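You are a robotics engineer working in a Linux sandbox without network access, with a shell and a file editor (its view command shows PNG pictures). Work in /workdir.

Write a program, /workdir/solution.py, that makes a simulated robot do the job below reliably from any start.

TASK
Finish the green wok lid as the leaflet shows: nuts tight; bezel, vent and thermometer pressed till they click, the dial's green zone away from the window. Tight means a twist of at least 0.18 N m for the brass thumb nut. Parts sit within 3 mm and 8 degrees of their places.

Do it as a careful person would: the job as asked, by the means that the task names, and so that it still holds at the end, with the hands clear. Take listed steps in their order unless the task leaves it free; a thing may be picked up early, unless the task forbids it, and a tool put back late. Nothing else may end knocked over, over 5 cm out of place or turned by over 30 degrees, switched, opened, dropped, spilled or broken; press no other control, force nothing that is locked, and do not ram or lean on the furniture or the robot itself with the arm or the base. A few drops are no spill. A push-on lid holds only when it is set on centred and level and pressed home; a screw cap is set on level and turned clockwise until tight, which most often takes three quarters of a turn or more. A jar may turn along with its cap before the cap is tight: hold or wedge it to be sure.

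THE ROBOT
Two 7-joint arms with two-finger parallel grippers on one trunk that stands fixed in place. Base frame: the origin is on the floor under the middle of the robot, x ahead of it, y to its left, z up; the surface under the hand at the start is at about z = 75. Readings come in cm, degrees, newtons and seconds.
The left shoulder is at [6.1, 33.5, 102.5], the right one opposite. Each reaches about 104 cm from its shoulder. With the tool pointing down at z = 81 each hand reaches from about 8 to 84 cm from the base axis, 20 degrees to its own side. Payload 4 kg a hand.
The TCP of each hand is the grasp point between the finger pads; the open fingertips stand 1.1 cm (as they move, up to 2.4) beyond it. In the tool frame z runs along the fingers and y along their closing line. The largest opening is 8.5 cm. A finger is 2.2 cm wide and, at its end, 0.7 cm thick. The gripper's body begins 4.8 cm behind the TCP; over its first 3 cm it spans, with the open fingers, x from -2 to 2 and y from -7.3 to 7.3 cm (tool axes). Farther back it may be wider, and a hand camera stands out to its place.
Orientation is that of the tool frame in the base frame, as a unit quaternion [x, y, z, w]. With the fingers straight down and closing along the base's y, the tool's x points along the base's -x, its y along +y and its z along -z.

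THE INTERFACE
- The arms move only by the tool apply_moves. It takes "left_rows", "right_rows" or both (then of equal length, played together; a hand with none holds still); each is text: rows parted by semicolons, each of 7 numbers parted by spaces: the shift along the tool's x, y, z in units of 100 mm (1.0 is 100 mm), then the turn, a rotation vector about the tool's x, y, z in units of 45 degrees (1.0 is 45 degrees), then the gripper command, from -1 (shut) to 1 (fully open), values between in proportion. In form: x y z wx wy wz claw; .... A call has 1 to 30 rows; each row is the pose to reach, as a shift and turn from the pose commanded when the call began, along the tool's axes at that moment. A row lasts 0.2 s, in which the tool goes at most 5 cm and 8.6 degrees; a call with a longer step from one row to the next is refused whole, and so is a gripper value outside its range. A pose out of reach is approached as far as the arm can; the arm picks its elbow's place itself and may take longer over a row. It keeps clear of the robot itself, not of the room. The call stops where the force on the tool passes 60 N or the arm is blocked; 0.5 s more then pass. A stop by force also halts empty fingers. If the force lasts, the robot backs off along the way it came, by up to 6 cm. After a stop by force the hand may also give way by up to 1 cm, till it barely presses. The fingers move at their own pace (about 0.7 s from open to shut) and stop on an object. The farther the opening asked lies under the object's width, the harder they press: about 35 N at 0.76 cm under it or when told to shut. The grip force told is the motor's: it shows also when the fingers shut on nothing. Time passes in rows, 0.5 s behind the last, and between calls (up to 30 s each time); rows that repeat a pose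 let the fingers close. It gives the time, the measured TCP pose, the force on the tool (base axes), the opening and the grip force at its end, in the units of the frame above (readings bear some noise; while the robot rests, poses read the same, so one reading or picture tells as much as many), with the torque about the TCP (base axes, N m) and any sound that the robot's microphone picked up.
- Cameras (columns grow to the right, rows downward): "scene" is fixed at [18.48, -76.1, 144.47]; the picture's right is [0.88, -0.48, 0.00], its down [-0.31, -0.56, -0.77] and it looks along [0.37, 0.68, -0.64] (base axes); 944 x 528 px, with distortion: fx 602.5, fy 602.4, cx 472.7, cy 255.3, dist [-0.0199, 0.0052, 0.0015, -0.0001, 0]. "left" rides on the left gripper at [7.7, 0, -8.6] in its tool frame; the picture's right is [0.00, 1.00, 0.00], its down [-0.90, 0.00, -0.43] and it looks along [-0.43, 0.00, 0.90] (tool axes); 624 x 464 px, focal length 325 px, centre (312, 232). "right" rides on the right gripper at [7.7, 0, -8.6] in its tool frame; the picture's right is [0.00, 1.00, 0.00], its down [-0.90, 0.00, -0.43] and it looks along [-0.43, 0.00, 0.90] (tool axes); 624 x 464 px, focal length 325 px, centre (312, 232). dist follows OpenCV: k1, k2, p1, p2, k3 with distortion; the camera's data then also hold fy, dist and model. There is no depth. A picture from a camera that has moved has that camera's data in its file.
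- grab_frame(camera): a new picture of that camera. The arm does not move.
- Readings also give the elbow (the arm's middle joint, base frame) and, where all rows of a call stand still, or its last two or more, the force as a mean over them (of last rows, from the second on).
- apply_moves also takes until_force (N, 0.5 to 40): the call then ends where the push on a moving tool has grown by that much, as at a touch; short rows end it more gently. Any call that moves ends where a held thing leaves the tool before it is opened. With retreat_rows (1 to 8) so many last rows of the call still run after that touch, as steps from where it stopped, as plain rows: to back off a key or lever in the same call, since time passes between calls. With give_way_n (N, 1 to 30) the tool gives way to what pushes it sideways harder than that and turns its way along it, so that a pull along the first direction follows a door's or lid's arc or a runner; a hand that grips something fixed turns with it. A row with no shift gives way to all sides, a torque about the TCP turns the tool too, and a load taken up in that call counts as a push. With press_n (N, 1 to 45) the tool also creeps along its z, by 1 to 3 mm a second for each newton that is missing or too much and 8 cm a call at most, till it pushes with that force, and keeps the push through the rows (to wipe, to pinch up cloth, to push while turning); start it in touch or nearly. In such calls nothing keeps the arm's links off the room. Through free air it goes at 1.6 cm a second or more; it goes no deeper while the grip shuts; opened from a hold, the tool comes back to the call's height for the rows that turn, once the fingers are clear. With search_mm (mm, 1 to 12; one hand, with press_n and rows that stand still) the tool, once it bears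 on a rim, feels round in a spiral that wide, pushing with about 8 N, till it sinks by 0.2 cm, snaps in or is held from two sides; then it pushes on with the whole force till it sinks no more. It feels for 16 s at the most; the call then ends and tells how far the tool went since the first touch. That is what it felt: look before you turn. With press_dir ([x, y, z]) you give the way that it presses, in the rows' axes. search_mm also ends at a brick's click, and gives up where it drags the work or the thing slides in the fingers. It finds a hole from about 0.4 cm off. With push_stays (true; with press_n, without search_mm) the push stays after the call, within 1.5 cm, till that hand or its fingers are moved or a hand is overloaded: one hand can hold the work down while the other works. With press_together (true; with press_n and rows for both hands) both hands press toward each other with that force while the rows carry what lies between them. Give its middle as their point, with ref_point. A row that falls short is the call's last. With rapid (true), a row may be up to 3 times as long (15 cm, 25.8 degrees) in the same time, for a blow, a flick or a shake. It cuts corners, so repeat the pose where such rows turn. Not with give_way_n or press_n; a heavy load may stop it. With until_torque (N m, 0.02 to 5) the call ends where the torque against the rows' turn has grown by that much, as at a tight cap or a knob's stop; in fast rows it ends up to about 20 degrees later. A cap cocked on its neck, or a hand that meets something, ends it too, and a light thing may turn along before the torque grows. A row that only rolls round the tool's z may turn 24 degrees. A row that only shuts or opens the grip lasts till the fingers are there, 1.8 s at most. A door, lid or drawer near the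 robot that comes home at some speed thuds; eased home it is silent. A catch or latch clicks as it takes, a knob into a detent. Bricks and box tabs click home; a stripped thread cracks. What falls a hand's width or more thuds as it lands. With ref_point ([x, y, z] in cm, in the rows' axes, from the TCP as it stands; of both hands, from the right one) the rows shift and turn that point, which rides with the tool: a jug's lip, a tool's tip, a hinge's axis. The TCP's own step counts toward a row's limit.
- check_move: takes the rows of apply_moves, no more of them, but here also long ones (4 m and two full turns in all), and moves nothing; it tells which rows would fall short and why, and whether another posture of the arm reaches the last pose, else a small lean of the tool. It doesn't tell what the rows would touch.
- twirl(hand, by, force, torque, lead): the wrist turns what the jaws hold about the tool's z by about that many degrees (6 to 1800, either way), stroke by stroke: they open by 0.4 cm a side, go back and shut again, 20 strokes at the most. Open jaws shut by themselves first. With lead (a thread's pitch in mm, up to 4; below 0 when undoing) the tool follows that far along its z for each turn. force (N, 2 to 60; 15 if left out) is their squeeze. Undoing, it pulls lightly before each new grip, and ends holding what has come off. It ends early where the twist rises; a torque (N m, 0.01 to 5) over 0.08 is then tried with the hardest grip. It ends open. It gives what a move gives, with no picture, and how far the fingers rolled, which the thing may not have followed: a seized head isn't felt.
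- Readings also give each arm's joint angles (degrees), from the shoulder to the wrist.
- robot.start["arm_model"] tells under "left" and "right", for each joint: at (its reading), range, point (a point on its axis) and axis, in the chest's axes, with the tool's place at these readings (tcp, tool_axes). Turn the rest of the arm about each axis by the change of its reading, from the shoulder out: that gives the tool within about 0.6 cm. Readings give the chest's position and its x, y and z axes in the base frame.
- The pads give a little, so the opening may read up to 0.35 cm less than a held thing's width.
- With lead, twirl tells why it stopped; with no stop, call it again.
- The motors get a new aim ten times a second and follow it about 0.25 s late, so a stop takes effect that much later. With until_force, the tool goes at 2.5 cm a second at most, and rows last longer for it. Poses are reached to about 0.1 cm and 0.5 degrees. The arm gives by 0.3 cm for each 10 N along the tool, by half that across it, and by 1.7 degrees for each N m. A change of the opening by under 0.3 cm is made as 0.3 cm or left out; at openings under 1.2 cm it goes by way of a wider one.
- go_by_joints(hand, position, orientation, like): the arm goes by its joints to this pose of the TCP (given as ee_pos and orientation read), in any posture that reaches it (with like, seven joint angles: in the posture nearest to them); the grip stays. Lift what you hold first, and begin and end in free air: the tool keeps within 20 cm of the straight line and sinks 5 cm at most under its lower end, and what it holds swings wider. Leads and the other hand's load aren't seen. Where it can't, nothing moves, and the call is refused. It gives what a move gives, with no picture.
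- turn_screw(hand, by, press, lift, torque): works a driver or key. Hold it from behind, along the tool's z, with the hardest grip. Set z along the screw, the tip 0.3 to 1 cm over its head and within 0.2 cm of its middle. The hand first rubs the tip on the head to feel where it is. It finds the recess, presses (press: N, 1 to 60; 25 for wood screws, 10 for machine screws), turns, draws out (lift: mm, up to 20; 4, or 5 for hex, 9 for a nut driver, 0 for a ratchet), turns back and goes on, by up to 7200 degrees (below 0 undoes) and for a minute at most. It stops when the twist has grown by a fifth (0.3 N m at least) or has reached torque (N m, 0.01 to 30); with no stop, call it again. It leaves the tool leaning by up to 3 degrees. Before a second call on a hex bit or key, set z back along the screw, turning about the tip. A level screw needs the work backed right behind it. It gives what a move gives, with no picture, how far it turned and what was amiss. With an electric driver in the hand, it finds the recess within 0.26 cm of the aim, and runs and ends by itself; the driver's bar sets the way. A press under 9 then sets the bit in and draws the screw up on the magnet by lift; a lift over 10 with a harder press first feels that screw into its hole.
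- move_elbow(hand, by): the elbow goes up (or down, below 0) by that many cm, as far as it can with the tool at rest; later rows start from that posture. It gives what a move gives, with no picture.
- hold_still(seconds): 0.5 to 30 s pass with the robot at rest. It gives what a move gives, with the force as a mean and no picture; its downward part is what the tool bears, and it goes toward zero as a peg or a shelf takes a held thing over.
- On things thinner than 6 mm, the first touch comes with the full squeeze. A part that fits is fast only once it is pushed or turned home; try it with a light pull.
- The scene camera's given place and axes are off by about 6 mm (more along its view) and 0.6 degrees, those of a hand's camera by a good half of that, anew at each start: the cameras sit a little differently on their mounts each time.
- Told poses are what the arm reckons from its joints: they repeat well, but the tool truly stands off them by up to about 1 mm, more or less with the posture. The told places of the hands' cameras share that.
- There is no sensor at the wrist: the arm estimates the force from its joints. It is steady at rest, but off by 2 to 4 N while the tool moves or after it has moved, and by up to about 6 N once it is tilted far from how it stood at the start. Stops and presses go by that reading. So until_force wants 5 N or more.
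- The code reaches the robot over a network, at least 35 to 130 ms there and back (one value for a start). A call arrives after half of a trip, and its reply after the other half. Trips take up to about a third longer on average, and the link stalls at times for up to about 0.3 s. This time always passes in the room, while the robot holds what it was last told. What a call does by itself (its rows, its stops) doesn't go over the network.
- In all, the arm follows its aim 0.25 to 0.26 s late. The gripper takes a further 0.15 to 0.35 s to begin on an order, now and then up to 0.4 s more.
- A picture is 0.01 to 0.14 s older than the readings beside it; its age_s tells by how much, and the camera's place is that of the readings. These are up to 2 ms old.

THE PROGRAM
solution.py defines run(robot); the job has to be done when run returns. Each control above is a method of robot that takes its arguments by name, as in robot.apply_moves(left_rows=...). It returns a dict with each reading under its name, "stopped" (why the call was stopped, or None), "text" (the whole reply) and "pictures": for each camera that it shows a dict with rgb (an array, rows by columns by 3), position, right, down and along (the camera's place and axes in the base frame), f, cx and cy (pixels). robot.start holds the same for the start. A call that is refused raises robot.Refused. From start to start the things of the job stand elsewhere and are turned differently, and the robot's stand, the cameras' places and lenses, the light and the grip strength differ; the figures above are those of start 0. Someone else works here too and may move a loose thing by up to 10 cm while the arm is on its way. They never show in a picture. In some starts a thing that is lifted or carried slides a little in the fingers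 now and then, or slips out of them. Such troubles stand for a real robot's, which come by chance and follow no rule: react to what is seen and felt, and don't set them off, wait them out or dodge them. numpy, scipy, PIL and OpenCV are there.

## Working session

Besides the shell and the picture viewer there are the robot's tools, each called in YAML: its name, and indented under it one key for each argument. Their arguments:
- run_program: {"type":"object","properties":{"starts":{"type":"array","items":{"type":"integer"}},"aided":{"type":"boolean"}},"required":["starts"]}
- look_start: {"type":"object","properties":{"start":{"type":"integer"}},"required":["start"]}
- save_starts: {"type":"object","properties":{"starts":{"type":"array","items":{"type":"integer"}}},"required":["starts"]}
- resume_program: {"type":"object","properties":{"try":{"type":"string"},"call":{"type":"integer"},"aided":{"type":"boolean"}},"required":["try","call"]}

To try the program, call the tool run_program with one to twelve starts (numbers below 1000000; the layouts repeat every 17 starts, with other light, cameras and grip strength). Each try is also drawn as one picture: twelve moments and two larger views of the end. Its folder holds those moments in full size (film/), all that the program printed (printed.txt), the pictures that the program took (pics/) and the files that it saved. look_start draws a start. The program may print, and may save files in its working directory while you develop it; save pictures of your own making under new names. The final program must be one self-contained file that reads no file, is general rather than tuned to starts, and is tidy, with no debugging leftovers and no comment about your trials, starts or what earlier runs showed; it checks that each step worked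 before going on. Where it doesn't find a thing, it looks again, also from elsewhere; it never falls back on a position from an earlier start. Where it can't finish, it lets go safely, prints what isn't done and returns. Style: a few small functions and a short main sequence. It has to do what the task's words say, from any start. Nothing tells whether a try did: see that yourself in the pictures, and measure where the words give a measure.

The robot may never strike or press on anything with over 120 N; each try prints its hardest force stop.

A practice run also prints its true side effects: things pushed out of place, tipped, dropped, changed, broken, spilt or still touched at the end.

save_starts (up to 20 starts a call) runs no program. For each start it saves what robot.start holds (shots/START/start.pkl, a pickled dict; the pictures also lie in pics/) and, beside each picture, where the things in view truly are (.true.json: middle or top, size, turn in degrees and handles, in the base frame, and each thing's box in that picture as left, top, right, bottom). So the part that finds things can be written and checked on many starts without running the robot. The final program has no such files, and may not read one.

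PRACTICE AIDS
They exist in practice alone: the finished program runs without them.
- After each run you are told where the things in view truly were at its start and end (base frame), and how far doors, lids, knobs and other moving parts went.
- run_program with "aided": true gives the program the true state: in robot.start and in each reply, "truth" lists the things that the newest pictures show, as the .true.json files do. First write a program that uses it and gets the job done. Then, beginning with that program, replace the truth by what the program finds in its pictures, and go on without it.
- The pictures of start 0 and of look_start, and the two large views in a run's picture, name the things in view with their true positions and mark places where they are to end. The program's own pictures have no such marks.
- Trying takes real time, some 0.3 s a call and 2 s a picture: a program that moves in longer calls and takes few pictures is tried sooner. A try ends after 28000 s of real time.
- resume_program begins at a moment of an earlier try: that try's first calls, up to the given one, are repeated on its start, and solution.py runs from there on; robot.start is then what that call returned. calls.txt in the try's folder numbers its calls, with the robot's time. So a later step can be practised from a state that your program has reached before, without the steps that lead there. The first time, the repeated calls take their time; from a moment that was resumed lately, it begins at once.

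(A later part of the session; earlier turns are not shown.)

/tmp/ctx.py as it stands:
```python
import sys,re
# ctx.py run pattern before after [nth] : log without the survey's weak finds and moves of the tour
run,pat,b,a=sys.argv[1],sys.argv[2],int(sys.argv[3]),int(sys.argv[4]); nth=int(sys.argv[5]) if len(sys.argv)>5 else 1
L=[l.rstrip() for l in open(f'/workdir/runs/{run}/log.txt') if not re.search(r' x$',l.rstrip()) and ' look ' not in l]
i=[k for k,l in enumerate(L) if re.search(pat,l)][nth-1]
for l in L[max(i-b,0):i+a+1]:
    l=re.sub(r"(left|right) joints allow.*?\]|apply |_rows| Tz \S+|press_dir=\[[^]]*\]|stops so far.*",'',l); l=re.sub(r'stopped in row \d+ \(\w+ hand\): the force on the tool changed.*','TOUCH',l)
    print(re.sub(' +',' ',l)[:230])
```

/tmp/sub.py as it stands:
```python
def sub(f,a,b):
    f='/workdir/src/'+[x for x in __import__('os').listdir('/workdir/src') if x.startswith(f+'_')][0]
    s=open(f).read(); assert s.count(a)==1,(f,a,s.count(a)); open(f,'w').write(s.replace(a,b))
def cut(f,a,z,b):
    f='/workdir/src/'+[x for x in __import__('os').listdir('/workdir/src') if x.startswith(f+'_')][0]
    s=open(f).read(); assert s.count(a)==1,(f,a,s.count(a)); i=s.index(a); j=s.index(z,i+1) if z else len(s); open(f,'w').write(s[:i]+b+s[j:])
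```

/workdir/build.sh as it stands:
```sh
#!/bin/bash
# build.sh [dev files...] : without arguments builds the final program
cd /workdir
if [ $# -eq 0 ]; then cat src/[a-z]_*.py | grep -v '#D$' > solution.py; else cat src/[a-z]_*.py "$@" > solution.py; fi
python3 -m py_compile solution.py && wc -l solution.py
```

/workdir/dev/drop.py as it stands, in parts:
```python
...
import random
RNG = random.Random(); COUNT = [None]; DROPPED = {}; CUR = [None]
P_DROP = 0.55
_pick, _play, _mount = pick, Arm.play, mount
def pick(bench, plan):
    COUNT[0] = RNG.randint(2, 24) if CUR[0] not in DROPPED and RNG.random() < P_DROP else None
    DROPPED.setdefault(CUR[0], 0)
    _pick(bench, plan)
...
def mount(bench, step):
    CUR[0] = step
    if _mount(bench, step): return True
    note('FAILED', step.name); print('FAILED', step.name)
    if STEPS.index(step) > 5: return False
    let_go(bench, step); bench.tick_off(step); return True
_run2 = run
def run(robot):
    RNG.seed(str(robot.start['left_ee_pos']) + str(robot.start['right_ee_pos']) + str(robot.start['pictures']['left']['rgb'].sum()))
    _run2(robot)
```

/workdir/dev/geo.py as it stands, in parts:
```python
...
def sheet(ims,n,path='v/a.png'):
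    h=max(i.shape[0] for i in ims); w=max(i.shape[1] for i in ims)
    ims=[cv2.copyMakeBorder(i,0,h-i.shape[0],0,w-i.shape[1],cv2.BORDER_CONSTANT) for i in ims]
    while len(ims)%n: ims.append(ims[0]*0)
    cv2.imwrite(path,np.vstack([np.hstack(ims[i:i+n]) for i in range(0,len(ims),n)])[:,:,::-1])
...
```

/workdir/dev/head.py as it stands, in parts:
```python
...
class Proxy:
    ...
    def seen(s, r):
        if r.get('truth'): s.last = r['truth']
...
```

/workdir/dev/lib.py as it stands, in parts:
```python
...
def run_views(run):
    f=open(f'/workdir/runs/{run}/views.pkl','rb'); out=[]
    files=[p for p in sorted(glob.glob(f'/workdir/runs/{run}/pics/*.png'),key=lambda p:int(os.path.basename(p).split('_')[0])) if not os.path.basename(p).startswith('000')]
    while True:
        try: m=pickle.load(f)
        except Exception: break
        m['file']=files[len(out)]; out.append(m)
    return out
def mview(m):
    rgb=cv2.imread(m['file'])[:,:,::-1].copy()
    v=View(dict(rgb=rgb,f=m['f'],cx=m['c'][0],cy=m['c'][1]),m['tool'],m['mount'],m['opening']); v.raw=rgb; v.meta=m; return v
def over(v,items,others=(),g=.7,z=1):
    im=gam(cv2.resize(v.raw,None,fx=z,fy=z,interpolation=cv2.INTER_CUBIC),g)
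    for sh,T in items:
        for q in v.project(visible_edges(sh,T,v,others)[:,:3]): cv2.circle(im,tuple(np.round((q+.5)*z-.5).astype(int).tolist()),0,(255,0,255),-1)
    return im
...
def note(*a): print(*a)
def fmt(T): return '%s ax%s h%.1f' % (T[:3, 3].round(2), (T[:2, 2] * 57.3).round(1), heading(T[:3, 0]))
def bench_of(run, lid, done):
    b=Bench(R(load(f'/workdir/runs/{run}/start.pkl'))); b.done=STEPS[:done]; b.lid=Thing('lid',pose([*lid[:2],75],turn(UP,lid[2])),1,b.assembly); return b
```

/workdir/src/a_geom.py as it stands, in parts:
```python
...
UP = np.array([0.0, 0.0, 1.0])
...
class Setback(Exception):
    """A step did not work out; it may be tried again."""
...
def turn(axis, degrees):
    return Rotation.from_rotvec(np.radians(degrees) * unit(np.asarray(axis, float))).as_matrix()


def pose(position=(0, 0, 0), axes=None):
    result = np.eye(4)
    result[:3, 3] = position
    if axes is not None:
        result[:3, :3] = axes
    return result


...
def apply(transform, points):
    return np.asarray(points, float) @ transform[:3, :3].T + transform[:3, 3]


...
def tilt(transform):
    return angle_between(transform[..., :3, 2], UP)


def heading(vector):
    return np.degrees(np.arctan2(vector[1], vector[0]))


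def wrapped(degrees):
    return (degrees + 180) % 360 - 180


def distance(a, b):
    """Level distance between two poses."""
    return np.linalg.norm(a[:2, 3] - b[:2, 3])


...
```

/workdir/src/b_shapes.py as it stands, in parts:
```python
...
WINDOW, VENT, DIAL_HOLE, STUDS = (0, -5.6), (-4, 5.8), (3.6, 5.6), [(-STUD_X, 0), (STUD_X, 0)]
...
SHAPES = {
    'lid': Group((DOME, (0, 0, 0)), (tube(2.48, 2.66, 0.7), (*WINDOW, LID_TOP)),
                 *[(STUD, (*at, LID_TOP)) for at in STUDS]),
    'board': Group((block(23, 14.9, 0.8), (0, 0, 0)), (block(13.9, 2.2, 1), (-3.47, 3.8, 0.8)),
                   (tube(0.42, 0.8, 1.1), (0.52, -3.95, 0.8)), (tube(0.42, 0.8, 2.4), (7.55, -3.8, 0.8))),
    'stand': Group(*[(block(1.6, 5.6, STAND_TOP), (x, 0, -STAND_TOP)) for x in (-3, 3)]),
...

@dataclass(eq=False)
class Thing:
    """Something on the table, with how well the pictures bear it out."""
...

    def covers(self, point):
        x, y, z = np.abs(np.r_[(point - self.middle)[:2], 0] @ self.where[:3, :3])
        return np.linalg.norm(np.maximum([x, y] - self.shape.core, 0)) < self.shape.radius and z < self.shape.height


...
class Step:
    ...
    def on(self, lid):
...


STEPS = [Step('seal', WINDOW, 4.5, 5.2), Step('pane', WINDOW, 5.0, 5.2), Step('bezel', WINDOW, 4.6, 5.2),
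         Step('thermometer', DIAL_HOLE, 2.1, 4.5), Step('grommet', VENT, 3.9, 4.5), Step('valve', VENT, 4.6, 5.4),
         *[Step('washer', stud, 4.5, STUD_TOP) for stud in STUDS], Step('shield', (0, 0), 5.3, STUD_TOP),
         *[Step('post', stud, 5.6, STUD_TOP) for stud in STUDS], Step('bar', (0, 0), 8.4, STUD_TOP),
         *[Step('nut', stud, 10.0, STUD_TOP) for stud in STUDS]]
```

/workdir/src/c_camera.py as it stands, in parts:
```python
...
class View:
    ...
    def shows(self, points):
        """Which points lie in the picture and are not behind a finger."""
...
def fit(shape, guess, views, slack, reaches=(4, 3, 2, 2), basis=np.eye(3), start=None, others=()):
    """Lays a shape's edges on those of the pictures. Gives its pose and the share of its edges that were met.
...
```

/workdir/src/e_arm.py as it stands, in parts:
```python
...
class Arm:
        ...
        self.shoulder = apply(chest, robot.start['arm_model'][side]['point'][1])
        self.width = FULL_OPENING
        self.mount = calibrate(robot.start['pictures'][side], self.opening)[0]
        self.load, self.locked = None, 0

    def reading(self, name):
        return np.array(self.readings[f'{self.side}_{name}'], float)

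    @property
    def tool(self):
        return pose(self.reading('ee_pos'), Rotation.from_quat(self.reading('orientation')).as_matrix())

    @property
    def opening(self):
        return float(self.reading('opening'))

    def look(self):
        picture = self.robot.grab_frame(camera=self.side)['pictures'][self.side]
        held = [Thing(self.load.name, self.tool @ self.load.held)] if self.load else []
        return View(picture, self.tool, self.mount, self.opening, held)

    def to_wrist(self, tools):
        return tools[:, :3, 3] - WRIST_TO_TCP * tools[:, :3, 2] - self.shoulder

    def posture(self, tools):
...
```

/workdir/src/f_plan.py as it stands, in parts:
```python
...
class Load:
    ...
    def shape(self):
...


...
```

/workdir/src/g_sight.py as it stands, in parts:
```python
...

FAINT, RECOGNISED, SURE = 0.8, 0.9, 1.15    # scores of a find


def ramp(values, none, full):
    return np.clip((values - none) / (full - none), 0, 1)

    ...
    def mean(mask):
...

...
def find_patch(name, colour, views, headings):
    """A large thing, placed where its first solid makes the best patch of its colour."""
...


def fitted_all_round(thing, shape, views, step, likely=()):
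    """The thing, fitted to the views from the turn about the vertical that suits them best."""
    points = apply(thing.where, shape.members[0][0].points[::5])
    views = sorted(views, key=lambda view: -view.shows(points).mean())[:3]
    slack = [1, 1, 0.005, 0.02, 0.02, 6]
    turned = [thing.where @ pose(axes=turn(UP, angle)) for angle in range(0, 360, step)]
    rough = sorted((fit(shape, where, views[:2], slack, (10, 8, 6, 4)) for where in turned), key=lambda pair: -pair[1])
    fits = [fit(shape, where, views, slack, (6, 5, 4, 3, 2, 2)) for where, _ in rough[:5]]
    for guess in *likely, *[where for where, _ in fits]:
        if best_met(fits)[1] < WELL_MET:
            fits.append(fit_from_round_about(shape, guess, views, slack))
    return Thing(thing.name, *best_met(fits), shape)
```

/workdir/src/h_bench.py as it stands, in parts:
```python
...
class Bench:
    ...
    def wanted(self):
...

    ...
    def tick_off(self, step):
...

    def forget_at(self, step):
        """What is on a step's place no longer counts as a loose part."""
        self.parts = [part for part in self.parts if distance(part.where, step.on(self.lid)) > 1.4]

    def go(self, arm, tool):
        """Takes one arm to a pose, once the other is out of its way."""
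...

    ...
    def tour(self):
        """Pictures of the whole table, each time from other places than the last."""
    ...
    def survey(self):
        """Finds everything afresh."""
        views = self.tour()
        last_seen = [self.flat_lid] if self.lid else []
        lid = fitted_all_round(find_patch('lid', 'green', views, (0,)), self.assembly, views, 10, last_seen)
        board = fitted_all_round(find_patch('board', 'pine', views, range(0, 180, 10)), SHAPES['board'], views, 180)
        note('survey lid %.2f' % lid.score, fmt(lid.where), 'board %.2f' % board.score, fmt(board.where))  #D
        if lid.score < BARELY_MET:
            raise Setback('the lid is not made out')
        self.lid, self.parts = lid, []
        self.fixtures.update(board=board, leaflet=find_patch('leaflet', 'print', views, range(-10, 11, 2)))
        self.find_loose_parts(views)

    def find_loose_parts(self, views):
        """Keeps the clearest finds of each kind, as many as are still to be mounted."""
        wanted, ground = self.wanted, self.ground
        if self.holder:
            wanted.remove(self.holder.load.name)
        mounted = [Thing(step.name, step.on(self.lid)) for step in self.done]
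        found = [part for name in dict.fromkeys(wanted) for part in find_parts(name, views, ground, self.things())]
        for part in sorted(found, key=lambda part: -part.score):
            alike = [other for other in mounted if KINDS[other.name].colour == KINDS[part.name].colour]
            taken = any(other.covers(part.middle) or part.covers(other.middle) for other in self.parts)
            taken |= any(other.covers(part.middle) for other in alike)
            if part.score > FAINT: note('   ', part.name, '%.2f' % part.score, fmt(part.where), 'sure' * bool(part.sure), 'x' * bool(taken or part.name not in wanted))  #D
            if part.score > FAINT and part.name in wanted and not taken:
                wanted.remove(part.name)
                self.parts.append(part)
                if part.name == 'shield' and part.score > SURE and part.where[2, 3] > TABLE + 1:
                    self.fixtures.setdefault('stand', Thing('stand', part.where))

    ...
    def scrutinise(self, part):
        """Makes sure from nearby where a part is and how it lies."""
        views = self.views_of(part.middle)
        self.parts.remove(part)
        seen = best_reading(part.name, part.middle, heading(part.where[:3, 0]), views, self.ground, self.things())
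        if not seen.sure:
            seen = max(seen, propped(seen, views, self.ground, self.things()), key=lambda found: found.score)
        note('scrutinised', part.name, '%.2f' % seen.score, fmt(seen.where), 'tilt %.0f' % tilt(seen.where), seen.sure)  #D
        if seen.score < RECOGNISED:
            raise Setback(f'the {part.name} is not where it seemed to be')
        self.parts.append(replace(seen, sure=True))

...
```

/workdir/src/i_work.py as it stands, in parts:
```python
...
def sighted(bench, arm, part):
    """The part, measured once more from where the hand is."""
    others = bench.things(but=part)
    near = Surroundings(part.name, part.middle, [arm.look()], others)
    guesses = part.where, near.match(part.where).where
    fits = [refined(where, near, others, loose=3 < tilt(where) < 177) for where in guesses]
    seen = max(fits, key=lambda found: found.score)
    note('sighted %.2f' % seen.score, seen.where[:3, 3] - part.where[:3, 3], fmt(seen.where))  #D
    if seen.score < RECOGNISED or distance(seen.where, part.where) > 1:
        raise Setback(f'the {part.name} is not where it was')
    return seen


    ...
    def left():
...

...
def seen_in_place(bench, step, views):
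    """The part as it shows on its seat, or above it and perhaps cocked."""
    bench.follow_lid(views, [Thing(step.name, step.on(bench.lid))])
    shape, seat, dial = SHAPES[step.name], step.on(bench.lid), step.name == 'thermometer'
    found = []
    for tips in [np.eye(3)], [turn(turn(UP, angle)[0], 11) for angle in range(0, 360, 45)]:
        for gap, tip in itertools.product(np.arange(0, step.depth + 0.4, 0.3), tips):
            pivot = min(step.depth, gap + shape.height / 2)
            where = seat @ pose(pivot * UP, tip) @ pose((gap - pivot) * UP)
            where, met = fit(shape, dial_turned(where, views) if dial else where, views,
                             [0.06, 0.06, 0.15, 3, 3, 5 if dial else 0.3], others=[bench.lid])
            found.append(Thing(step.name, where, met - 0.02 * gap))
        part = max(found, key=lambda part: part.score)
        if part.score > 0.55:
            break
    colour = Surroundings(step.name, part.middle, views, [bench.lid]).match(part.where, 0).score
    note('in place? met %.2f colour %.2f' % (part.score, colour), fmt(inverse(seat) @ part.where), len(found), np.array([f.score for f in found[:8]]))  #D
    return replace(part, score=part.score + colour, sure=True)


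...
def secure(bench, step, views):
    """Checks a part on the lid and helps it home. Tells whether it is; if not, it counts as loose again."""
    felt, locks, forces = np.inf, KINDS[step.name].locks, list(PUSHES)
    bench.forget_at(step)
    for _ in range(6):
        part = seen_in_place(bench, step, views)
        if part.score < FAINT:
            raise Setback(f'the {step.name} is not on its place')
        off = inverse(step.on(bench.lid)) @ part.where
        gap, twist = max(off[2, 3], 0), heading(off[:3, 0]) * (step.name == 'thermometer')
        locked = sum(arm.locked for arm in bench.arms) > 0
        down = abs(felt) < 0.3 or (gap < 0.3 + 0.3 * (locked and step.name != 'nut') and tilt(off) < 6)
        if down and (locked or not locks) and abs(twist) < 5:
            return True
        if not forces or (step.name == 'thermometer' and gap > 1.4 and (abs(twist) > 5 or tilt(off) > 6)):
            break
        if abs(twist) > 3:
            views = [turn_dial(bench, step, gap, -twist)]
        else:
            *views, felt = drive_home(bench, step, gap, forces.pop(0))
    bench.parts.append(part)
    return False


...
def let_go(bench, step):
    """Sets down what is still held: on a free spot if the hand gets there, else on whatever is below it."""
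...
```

```bash
cd /workdir; python3 /tmp/ctx.py 017_start84 "TESTDROP bezel" 3 260 | cut -c1-200 | grep -v -E "^ #|^ (nut|post|bar|shield|washer|valve|grommet|thermometer) |^lid met|^survey" | sed '/FAILED/q' | head -70
```

```text
held bezel met 0.68 best 0 0.00 moved [-0. 0. -0.] [ 0.01 -0.09 0. ] w 5.89
TESTDROP bezel
SETBACK bezel the bezel was let fall for the test
 bezel 1.06 [55.09 -1.04 81.69] ax[-0. 0.01] h0.0
in place? met 0.60 colour 0.71 [0.01 0.01 0.15] ax[ 1.2 -1.27] h0.0 4 [0.6 0.58 0.36 0.15]
in place? met 0.60 colour 0.71 [0.01 0.01 0.15] ax[ 1.19 -1.25] h0.0 4 [0.6 0.58 0.36 0.15]
SETBACK bezel the hand does not get at the bezel
 bezel 1.16 [55.1 -1.03 81.69] ax[-0.01 0.04] h0.0
in place? met 0.60 colour 0.70 [0.01 0. 0.14] ax[ 1.26 -1.14] h0.0 4 [0.6 0.58 0.36 0.15]
in place? met 0.60 colour 0.70 [0.01 0. 0.14] ax[ 1.25 -1.12] h0.0 4 [0.6 0.58 0.36 0.15]
SETBACK bezel the hand does not get at the bezel
 bezel 1.45 [55.04 -1.01 79.51] ax[-0.01 0. ] h0.0
scrutinised bezel 1.18 [55.2 -1.13 79.62] ax[ 0.03 -0.01] h0.0 tilt 0 False
===== fetch bezel right cost 6.0 from [55.2 -1.13 79.62] ax[ 0.03 -0.01] h0.0 held [-0. 0. 1.94] ax[ 0. -0.] h-10.0 leans 0 0
sighted 1.47 [-0.24 0.1 -0.03] [54.96 -1.03 79.58] ax[-0.02 -0. ] h-0.0
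held bezel met 0.77 best 0 0.00 moved [-0.01 -0. -0.02] [-0.35 -0.2 -0. ] w 5.96
route seat cost 6.0 drop 0.00 lean 0
held bezel met 0.74 best 0 0.00 moved [ 0.01 -0. -0.01] [-0.06 0.28 -0. ] w 5.96
held bezel met 0.75 best 0 0.00 moved [ 0.01 0. -0. ] [-0.08 -0.01 0. ] w 5.96
after lower: left -0.12 lateral [0.01 0.04]
after push: left -0.13 False
in place? met 0.83 colour 0.74 [-0.01 0.03 -0.23] ax[0.05 0.35] h-0.0 4 [0.83 0.52 0.19 0.18]
empty hand right cost 0.0 lean 0
felt 0.05
in place? met 0.81 colour 0.76 [ 0.02 0.01 -0.25] ax[0.26 0.76] h-0.0 4 [0.81 0.54 0.23 0.19]
empty hand right cost 0.0 lean 0
felt 0.02
in place? met 0.80 colour 0.70 [ 0.14 -0.03 -0.28] ax[0.85 0.21] h-0.0 4 [0.8 0.25 0.15 0.14]
===== fetch bezel right cost 12.7 from [66.3 -1.81 79.26] ax[-0.13 0.96] h85.3 held [ 0. -0. 2.24] ax[0. 0.] h-150.0 leans 1 0
sighted 1.44 [0.07 0.09 0.02] [66.38 -1.72 79.28] ax[-0.13 0.92] h85.3
held bezel met 0.73 best 0 0.00 moved [-0.04 -0. -0.12] [ 0.06 -0.6 0. ] w 5.89
route seat cost 6.0 drop 0.00 lean 1
held bezel met 0.72 best 0 0.00 moved [ 0.01 0. -0.01] [-0.15 0.3 -0. ] w 5.89
held bezel met 0.74 best 0 0.00 moved [ 0.01 -0. -0.01] [-0.01 0.03 -0. ] w 5.89
after lower: left -0.15 lateral [0.03 0.01]
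after push: left -0.24 False
in place? met 0.72 colour 0.76 [ 0.05 -0.02 -0.22] ax[0.35 0.29] h-0.0 4 [0.72 0.49 0.17 0.18]
empty hand right cost 0.3 lean 0
felt -0.03
in place? met 0.83 colour 0.75 [ 0.03 0.03 -0.25] ax[0.18 0.73] h-0.0 4 [0.83 0.54 0.19 0.19]
empty hand right cost 0.0 lean 0
felt 0.02
in place? met 0.80 colour 0.68 [ 0.14 -0.02 -0.28] ax[0.77 0.33] h-0.0 4 [0.8 0.5 0.16 0.14]
===== fetch bezel right cost 12.7 from [66.28 -1.8 79.26] ax[-0.19 0.87] h85.1 held [ 0. -0. 2.24] ax[0. 0.] h-150.0 leans 1 0
sighted 1.42 [0.09 0.09 0.02] [66.37 -1.71 79.28] ax[-0.18 0.84] h85.1
held bezel met 0.72 best 0 0.00 moved [-0.01 -0. -0.13] [-0.02 -0.7 -0. ] w 5.84
route seat cost 6.0 drop 0.00 lean 1
held bezel met 0.71 best 0 0.00 moved [ 0.01 -0. -0.01] [-0.11 0.25 -0. ] w 5.84
held bezel met 0.75 best 0 0.00 moved [-0. 0. 0.01] [-0.08 -0.13 -0. ] w 5.84
after lower: left -0.15 lateral [ 0.01 -0.02]
after push: left -0.23 False
in place? met 0.77 colour 0.76 [-0.01 -0.07 -0.26] ax[0.14 0.13] h-0.0 4 [0.77 0.23 0.2 0.17]
empty hand right cost 0.3 lean 0
felt -0.02
in place? met 0.82 colour 0.74 [-0.03 -0.02 -0.26] ax[-0.18 0.63] h0.0 4 [0.82 0.55 0.25 0.16]
empty hand right cost 0.1 lean 0
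felt 0.02
in place? met 0.82 colour 0.71 [ 0. -0.05 -0.27] ax[0.02 0.46] h-0.0 4 [0.82 0.22 0.23 0.13]
===== fetch bezel right cost 12.6 from [66.32 -1.94 79.3 ] ax[-0.34 0.12] h85.2 held [0. 0. 2.24] ax[0. 0.] h-10.0 leans 0 0
sighted 1.54 [ 0.07 -0.15 -0. ] [66.39 -2.09 79.29] ax[-0.34 0.11] h85.2
held bezel met 0.72 best 0 0.00 moved [-0. -0.01 -0.09] [-0.05 -0.06 -0. ] w 5.91
route seat cost 6.0 drop 0.00 lean 0
held bezel met 0.71 best 0 0.00 moved [ 0. -0. -0.] [-0.02 0.16 -0. ] w 5.91
held bezel met 0.75 best 0 0.00 moved [ 0. 0. -0.] [-0.03 -0.06 0. ] w 5.91
after lower: left -0.15 lateral [0.02 0. ]
after push: left -0.19 False
in place? met 0.77 colour 0.78 [ 0.03 -0. -0.22] ax[-0.06 0.1 ] h-0.0 4 [0.77 0.48 0.19 0.17]
empty hand right cost 0.1 lean 0
felt 0.06
in place? met 0.83 colour 0.70 [ 0.05 -0.03 -0.28] ax[-0.17 0.09] h-0.0 4 [0.83 0.28 0.21 0.15]
```

```bash
cd /workdir; grep -E "^survey" runs/017_start84/log.txt | cut -c1-70 | head -8; python3 - <<'E'
import glob,re
for f in sorted(glob.glob('runs/01[567]_start*/log.txt')):
    S=[(float(m[1]),float(m[2])) for m in re.finditer(r'survey lid (\S+) .*? h(\S+) board',open(f).read())]
    bad=[s for s in S if abs((s[1]-S[0][1]+180)%360-180)>12]
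    print(f[5:16],'%.2f'%S[0][0],'min %.2f'%min(s[0] for s in S),len(S),bad[:5] or '',end=' | ')
E
```

```text
survey lid 0.55 [60.68 -1.5  74.99] ax[0.01 0.01] h-94.6 board 0.48 [6
survey lid 0.39 [60.71 -1.55 74.99] ax[0.01 0.01] h-94.0 board 0.51 [6
survey lid 0.34 [60.68 -1.37 74.99] ax[-0.01  0.  ] h-94.9 board 0.52 
survey lid 0.34 [60.68 -1.45 75.  ] ax[-0.    0.01] h85.6 board 0.50 [
survey lid 0.40 [60.81 -1.42 74.96] ax[0.06 0.01] h86.9 board 0.50 [60
survey lid 0.40 [60.72 -1.37 74.99] ax[0.02 0.  ] h86.2 board 0.51 [60
survey lid 0.44 [60.69 -1.42 75.  ] ax[-0.  0.] h85.5 board 0.51 [60.2
survey lid 0.46 [60.83 -1.4  74.97] ax[0.04 0.01] h86.9 board 0.49 [60
015_start34 0.68 min 0.54 7  | 015_start35 0.68 min 0.64 4  | 015_start36 0.52 min 0.51 7  | 015_start37 0.60 min 0.50 3  | 015_start38 0.52 min 0.52 2  | 015_start40 0.43 min 0.43 1  | 015_start42 0.70 min 0.67 3  | 015_start43 0.69 min 0.68 2  | 015_start46 0.56 min 0.54 2  | 015_start47 0.60 min 0.59 2  | 015_start50 0.58 min 0.57 2  | 015_start54 0.54 min 0.54 1  | 016_start51 0.63 min 0.63 2  | 016_start52 0.68 min 0.64 2  | 016_start53 0.49 min 0.49 7  | 016_start56 0.67 min 0.50 2  | 016_start58 0.57 min 0.57 1  | 016_start59 0.69 min 0.61 7  | 016_start61 0.60 min 0.60 2  | 016_start62 0.67 min 0.53 3  | 016_start63 0.59 min 0.56 4  | 016_start64 0.60 min 0.60 2  | 016_start65 0.66 min 0.66 1  | 016_start66 0.59 min 0.59 2  | 017_start68 0.52 min 0.42 15  | 017_start69 0.62 min 0.47 9  | 017_start70 0.52 min 0.32 14  | 017_start72 0.58 min 0.54 10  | 017_start73 0.57 min 0.43 22  | 017_start75 0.46 min 0.34 25  | 017_start77 0.62 min 0.37 24  | 017_start78 0.56 min 0.34 28  | 017_start79 0.64 min 0.53 6  | 017_start81 0.62 min 0.37 21  | 017_start82 0.70 min 0.41 10  | 017_start84 0.55 min 0.25 36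 [(0.34, 85.6), (0.4, 86.9), (0.4, 86.2), (0.44, 85.5), (0.46, 86.9)] | 
```

```bash
cd /workdir; python3 - <<'E'
exec(open('/tmp/sub.py').read())
# lid keeps its heading
cut('g',"def fitted_all_round(","    slack = [1, 1, 0.005",'''def fitted_all_round(thing, shape, views, angles, likely=()):
    """The thing, fitted to the views from the one of these turns about the vertical that suits them best."""
    points = apply(thing.where, shape.members[0][0].points[::5])
    views = sorted(views, key=lambda view: -view.shows(points).mean())[:3]
''')
sub('g',"for angle in range(0, 360, step)]","for angle in angles]")
cut('h',"        views = self.tour()\n","        note('survey lid",'''        views, last_seen, angles = self.tour(), [], range(0, 360, 10)
        if self.lid:
            last_seen, angles = [self.flat_lid], heading(self.lid.where[:3, 0]) + np.arange(-40, 41, 10)
        lid = fitted_all_round(find_patch('lid', 'green', views, (0,)), self.assembly, views, angles, last_seen)
        board = fitted_all_round(find_patch('board', 'pine', views, range(0, 180, 10)), SHAPES['board'], views, (0, 180))
''')
sub('h',"        self.lid, self.parts = lid, []\n","        self.lid = lid\n")
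sub('h',"""        wanted, ground = self.wanted, self.ground
""","""        found = [replace(part, score=RECOGNISED + 0.1, sure=False) for part in self.parts if part.camouflaged]
        wanted, ground, self.parts = self.wanted, self.ground, []
""")
sub('h',"        found = [part for name in","        found += [part for name in")
sub('h',"        if seen.score < RECOGNISED:\n","        if not seen.bears_out(part):\n")
sub('i',"    if seen.score < RECOGNISED or distance","    if not seen.bears_out(part) or distance")
sub('g',"FAINT, RECOGNISED, SURE = 0.8, 0.9, 1.15    # scores of a find\n\n\n","")
sub('b',"""@dataclass(eq=False)
class Thing:""","""FAINT, RECOGNISED, SURE = 0.8, 0.9, 1.15    # scores of a find


@dataclass(eq=False)
class Thing:""")
sub('b',"""    def covers(self, point):""","""    @property
    def camouflaged(self):
        \"\"\"Polished parts that stand on edge mirror the table, and so show little of their own colour.\"\"\"
        return self.name in ('bezel', 'thermometer') and 70 < tilt(self.where) < 110

    def bears_out(self, expected):
        return self.score > RECOGNISED - 0.35 * (self.camouflaged and expected.camouflaged)

    def covers(self, point):""")
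cut('h',"    def forget_at(self, step):","    def go(",'''    def forget_one(self, step):
        """The step's part is on its place: no find there is a loose part, nor is one more of its kind than are left."""
        self.parts = [part for part in self.parts if distance(part.where, step.on(self.lid)) > 1.4]
        alike = sorted((part for part in self.parts if part.name == step.name), key=lambda part: -part.score)
        for part in alike[self.wanted.count(step.name) - 1:]:
            self.parts.remove(part)

''')
sub('i',"    bench.forget_at(step)\n","")
sub('i',"""            raise Setback(f'the {step.name} is not on its place')
""","""            raise Setback(f'the {step.name} is not on its place')
        bench.forget_one(step)
""")
sub('i',"""    for tips in [np.eye(3)], [turn(turn(UP, angle)[0], 11) for angle in range(0, 360, 45)]:
        for gap""","""    for by in (0, 11, 40)[:2 + (step.spot in STUDS)]:
        tips = [turn(turn(UP, angle)[0], by) for angle in range(0, 360, 45 if by else 360)]
        for gap""")
E
cat > /tmp/t3.py <<'E'
exec(open('dev/lib.py').read())
import re
for run,lid in(('017_start81',(60.35,-5.9,-90)),('017_start77',(62.35,-6.25,-93.6))):
    M=run_views(run); L=open(f'runs/{run}/log.txt').read().split('\n'); k=[i for i,l in enumerate(L) if 'TESTDROP washer' in l][-1]
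    n=0
    for i in range(k,len(L)):
        if L[i].startswith('in place?') and n<2:
            n+=1; idx=[int(re.search(r' v(\d+)',l)[1]) for l in L[:i] if ' look ' in l][-2:]
            b=bench_of(run,lid,7); t=time.time(); p=seen_in_place(b,STEPS[7],[mview(M[j]) for j in idx]); print(run,idx,p.score,tilt(p.where),p.middle,time.time()-t)
E
python3 /tmp/t3.py
```

```text
lid met 0.54 [60.37 -5.93 75.13] ax[0.2 0.4] h-89.9
in place? met 0.27 colour 0.49 [0.25 0.04 5.85] ax[-39.4   0.4] h0.4 408 [0.127 0.119 0.118 0.133 0.133 0.137 0.125 0.112]
017_start81 [207, 208] 0.7629935018366512 43.87521067390046 [ 60.459 -11.027  85.814] 6.6305084228515625
lid met 0.53 [60.39 -5.97 75.14] ax[0.1 0.5] h-89.9
in place? met 0.27 colour 0.57 [0.24 0.05 5.84] ax[-38.6   1. ] h1.2 408 [0.143 0.132 0.13  0.129 0.12  0.122 0.126 0.105]
017_start81 [217, 218] 0.841748776632272 42.848105990011696 [ 60.47  -11.041  85.827] 6.712189435958862
lid met 0.46 [62.34 -6.26 75.06] ax[0.3 0.2] h-93.5
in place? met 0.34 colour 0.66 [-0.1  -0.05  6.04] ax[22.5 25.5] h-7.0 408 [0.096 0.098 0.087 0.095 0.112 0.102 0.098 0.101]
017_start77 [204, 205] 1.0037634589521378 36.44423678460822 [ 62.205 -11.473  85.942] 6.300909996032715
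lid met 0.47 [62.34 -6.27 75.05] ax[0.4 0.3] h-93.4
in place? met 0.38 colour 0.49 [-0.13 -0.16  5.89] ax[25.5 26.2] h-7.6 408 [0.12  0.078 0.089 0.08  0.083 0.077 0.082 0.096]
017_start77 [222, 223] 0.8740630768896511 39.714500303153166 [ 62.114 -11.451  85.78 ] 6.742680788040161
```

```bash
cd /workdir; cat > /tmp/t4.py <<'E'
exec(open('dev/lib.py').read())
for run in sorted(os.path.basename(p) for p in glob.glob('runs/01[567]_start*'))[int(sys.argv[1])::2]:
    M=run_views(run); V=[mview(m) for m in M[:8]]
    th=find_patch('lid','green',V,(0,)); a=fitted_all_round(th,SHAPES['lid'],V,range(0,360,10)); h=heading(a.where[:3,0])
    b=fitted_all_round(th,SHAPES['lid'],V,h+np.arange(30,331,10))
    print(run[9:],'%.2f/%.2f@%.0f'%(a.score,b.score,wrapped(heading(b.where[:3,0])-h)),end=' | ',flush=True)
E
time (python3 /tmp/t4.py 0 > /tmp/o1 & python3 /tmp/t4.py 1 > /tmp/o2; wait); cat /tmp/o1 /tmp/o2
```

```text
34 0.68/0.30@-180 | 36 0.52/0.27@-180 | 38 0.52/0.25@-180 | 42 0.70/0.43@-180 | 46 0.56/0.27@-180 | 50 0.58/0.39@-180 | 51 0.63/0.29@180 | 53 0.49/0.25@-180 | 58 0.57/0.30@-179 | 61 0.60/0.29@180 | 63 0.59/0.21@-61 | 65 0.66/0.31@-180 | 68 0.52/0.25@180 | 70 0.52/0.27@180 | 73 0.57/0.27@180 | 77 0.62/0.25@-180 | 79 0.64/0.23@-180 | 82 0.70/0.31@-180 | 35 0.68/0.39@180 | 37 0.60/0.25@-180 | 40 0.43/0.37@178 | 43 0.69/0.31@-180 | 47 0.60/0.39@-180 | 54 0.54/0.24@180 | 52 0.68/0.39@180 | 56 0.67/0.30@180 | 59 0.69/0.43@-180 | 62 0.67/0.23@180 | 64 0.60/0.42@180 | 66 0.59/0.29@-180 | 69 0.62/0.38@-180 | 72 0.58/0.31@-180 | 75 0.46/0.18@-175 | 78 0.56/0.27@180 | 81 0.62/0.38@-180 | 84 0.55/0.35@-180 | 
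real	2m23.714s
user	4m42.847s
sys	0m0.431s
```

```bash
cd /workdir; cat > /tmp/t5.py <<'E'
exec(open('dev/lib.py').read())
M=run_views('015_start40'); V=[mview(m) for m in M[:8]]
th=find_patch('lid','green',V,(0,)); a=fitted_all_round(th,SHAPES['lid'],V,range(0,360,10)); print(a.score,fmt(a.where),[ (t['centre'],t['yaw']) for m in M[:8] for t in m['truth'] if t['name']=='green wok lid'][:1])
points = apply(th.where, SHAPES['lid'].members[0][0].points[::5]); vs=sorted(V, key=lambda view: -view.shows(points).mean())[:4]
print([v.shows(points).mean().round(2) for v in vs])
sheet([over(v,[(a.shape,a.where)]) for v in vs],2)
E
python3 /tmp/t5.py; grep -m3 "lid met" runs/015_start40/log.txt
```

```text
0.43045923289820787 [50.84  1.89 75.  ] ax[ 0. -0.] h-171.3 [([50.7, 1.8, 80.5], -174.0)]
[np.float64(0.94), np.float64(0.94), np.float64(0.54), np.float64(0.44)]
lid met 0.65 [50.66  2.02 74.85] ax[ 0.13 -0.19] h-173.5
lid met 0.61 [50.66  1.98 74.86] ax[ 0.14 -0.21] h-173.7
lid met 0.64 [50.66  1.98 74.81] ax[ 0.14 -0.25] h-173.6
```

View /workdir/v/a.png

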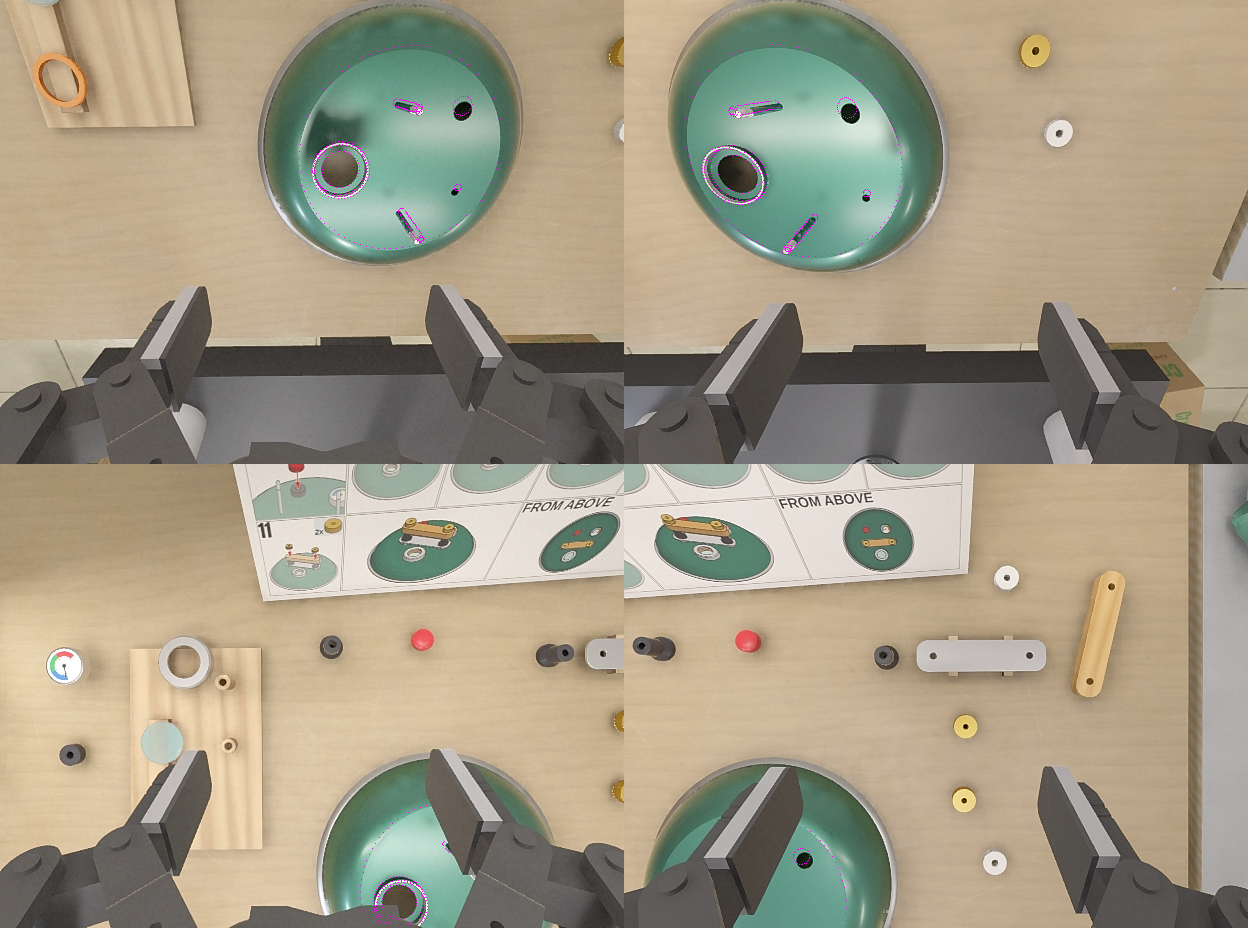

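```bash
cd /workdir; python3 - <<'E'
exec(open('/tmp/sub.py').read())
sub('g',"    fits = [fit(shape, where, views, slack, (6, 5, 4, 3, 2, 2)) for where, _ in rough[:5]]\n    for guess in *likely, *[where for where, _ in fits]:\n",
"""    fits = [fit(shape, where @ pose(axes=turn(UP, angle)), views, slack, (6, 5, 4, 3, 2, 2))
            for angle in (0, -3, 3) for where, _ in rough[:5]]
    for guess in *likely, *[where for where, _ in fits[:5]]:
""")
E
python3 /tmp/t5.py | head -1
python3 - <<'E'
s=open('/workdir/dev/drop.py').read()
s=s.replace("P_DROP = 0.55\n","CHOSEN = []\n").replace("RNG.randint(2, 24) if CUR[0] not in DROPPED and RNG.random() < P_DROP else None","RNG.randint(2, 17) if CUR[0] not in DROPPED and CUR[0].name in CHOSEN else None")
s=s.replace("""    CUR[0] = step
""","""    CUR[0] = step
    if step.name == LAST[0] or max(a.readings['time'] for a in bench.arms) > 1350: note('END OF TEST'); return False
""").replace("    if STEPS.index(step) > 5: return False\n    let_go(bench, step); bench.tick_off(step); return True\n","    return False\n")
s=s.replace("    _run2(robot)","""    if RNG.random() < 0.7:
        CHOSEN[:] = 'bezel', 'thermometer', 'grommet', 'valve'; LAST[0] = 'washer'
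    else:
        CHOSEN[:] = 'washer', 'shield', 'post', 'bar', 'nut'; LAST[0] = 'seal'; STEPS[:] = STEPS[6:] + STEPS[:6]
    _run2(robot)""").replace("CUR = [None]","CUR = [None]; LAST = [None]")
open('/workdir/dev/drop.py','w').write(s)
E
cat dev/drop.py | tail -20; ./build.sh dev/head.py dev/drop.py; awk 'length>120' src/*.py | grep -v '#D$'
```

```text
0.5962960711592605 [50.63  1.87 75.  ] ax[ 0. -0.] h-173.9 [([50.7, 1.8, 80.5], -174.0)]
    rows = np.c_[steps[:, :3, 3] / 10, Rotation.from_matrix(steps[:, :3, :3]).as_rotvec(degrees=True) / 45, np.clip(2 * w / FULL_OPENING - 1, -1, 1)]
    name, self.load, self.width = self.load.name, None, w[-1]
    self.call('apply_moves', **{f'{self.side}_rows': ';'.join(' '.join(f'{v:.5f}' for v in r) for r in rows)})
    note('TESTDROP', name)
    raise Setback(f'the {name} was let fall for the test')
Arm.play = play
def mount(bench, step):
    CUR[0] = step
    if step.name == LAST[0] or max(a.readings['time'] for a in bench.arms) > 1350: note('END OF TEST'); return False
    if _mount(bench, step): return True
    note('FAILED', step.name); print('FAILED', step.name)
    return False
_run2 = run
def run(robot):
    RNG.seed(str(robot.start['left_ee_pos']) + str(robot.start['right_ee_pos']) + str(robot.start['pictures']['left']['rgb'].sum()))
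    if RNG.random() < 0.7:
        CHOSEN[:] = 'bezel', 'thermometer', 'grommet', 'valve'; LAST[0] = 'washer'
    else:
        CHOSEN[:] = 'washer', 'shield', 'post', 'bar', 'nut'; LAST[0] = 'seal'; STEPS[:] = STEPS[6:] + STEPS[:6]
    _run2(robot)
1737 solution.py
        board = fitted_all_round(find_patch('board', 'pine', views, range(0, 180, 10)), SHAPES['board'], views, (0, 180))
```

```bash
cd /workdir; python3 - <<'E'
exec(open('/tmp/sub.py').read())
sub('h',"""        board = fitted_all_round(find_patch('board', 'pine', views, range(0, 180, 10)), SHAPES['board'], views, (0, 180))
""","""        board = find_patch('board', 'pine', views, range(0, 180, 10))
        board = fitted_all_round(board, board.shape, views, (0, 180))
""")
E
./build.sh dev/head.py dev/drop.py; python3 -m pyflakes solution.py 2>/dev/null | head
```

```text
1738 solution.py
```

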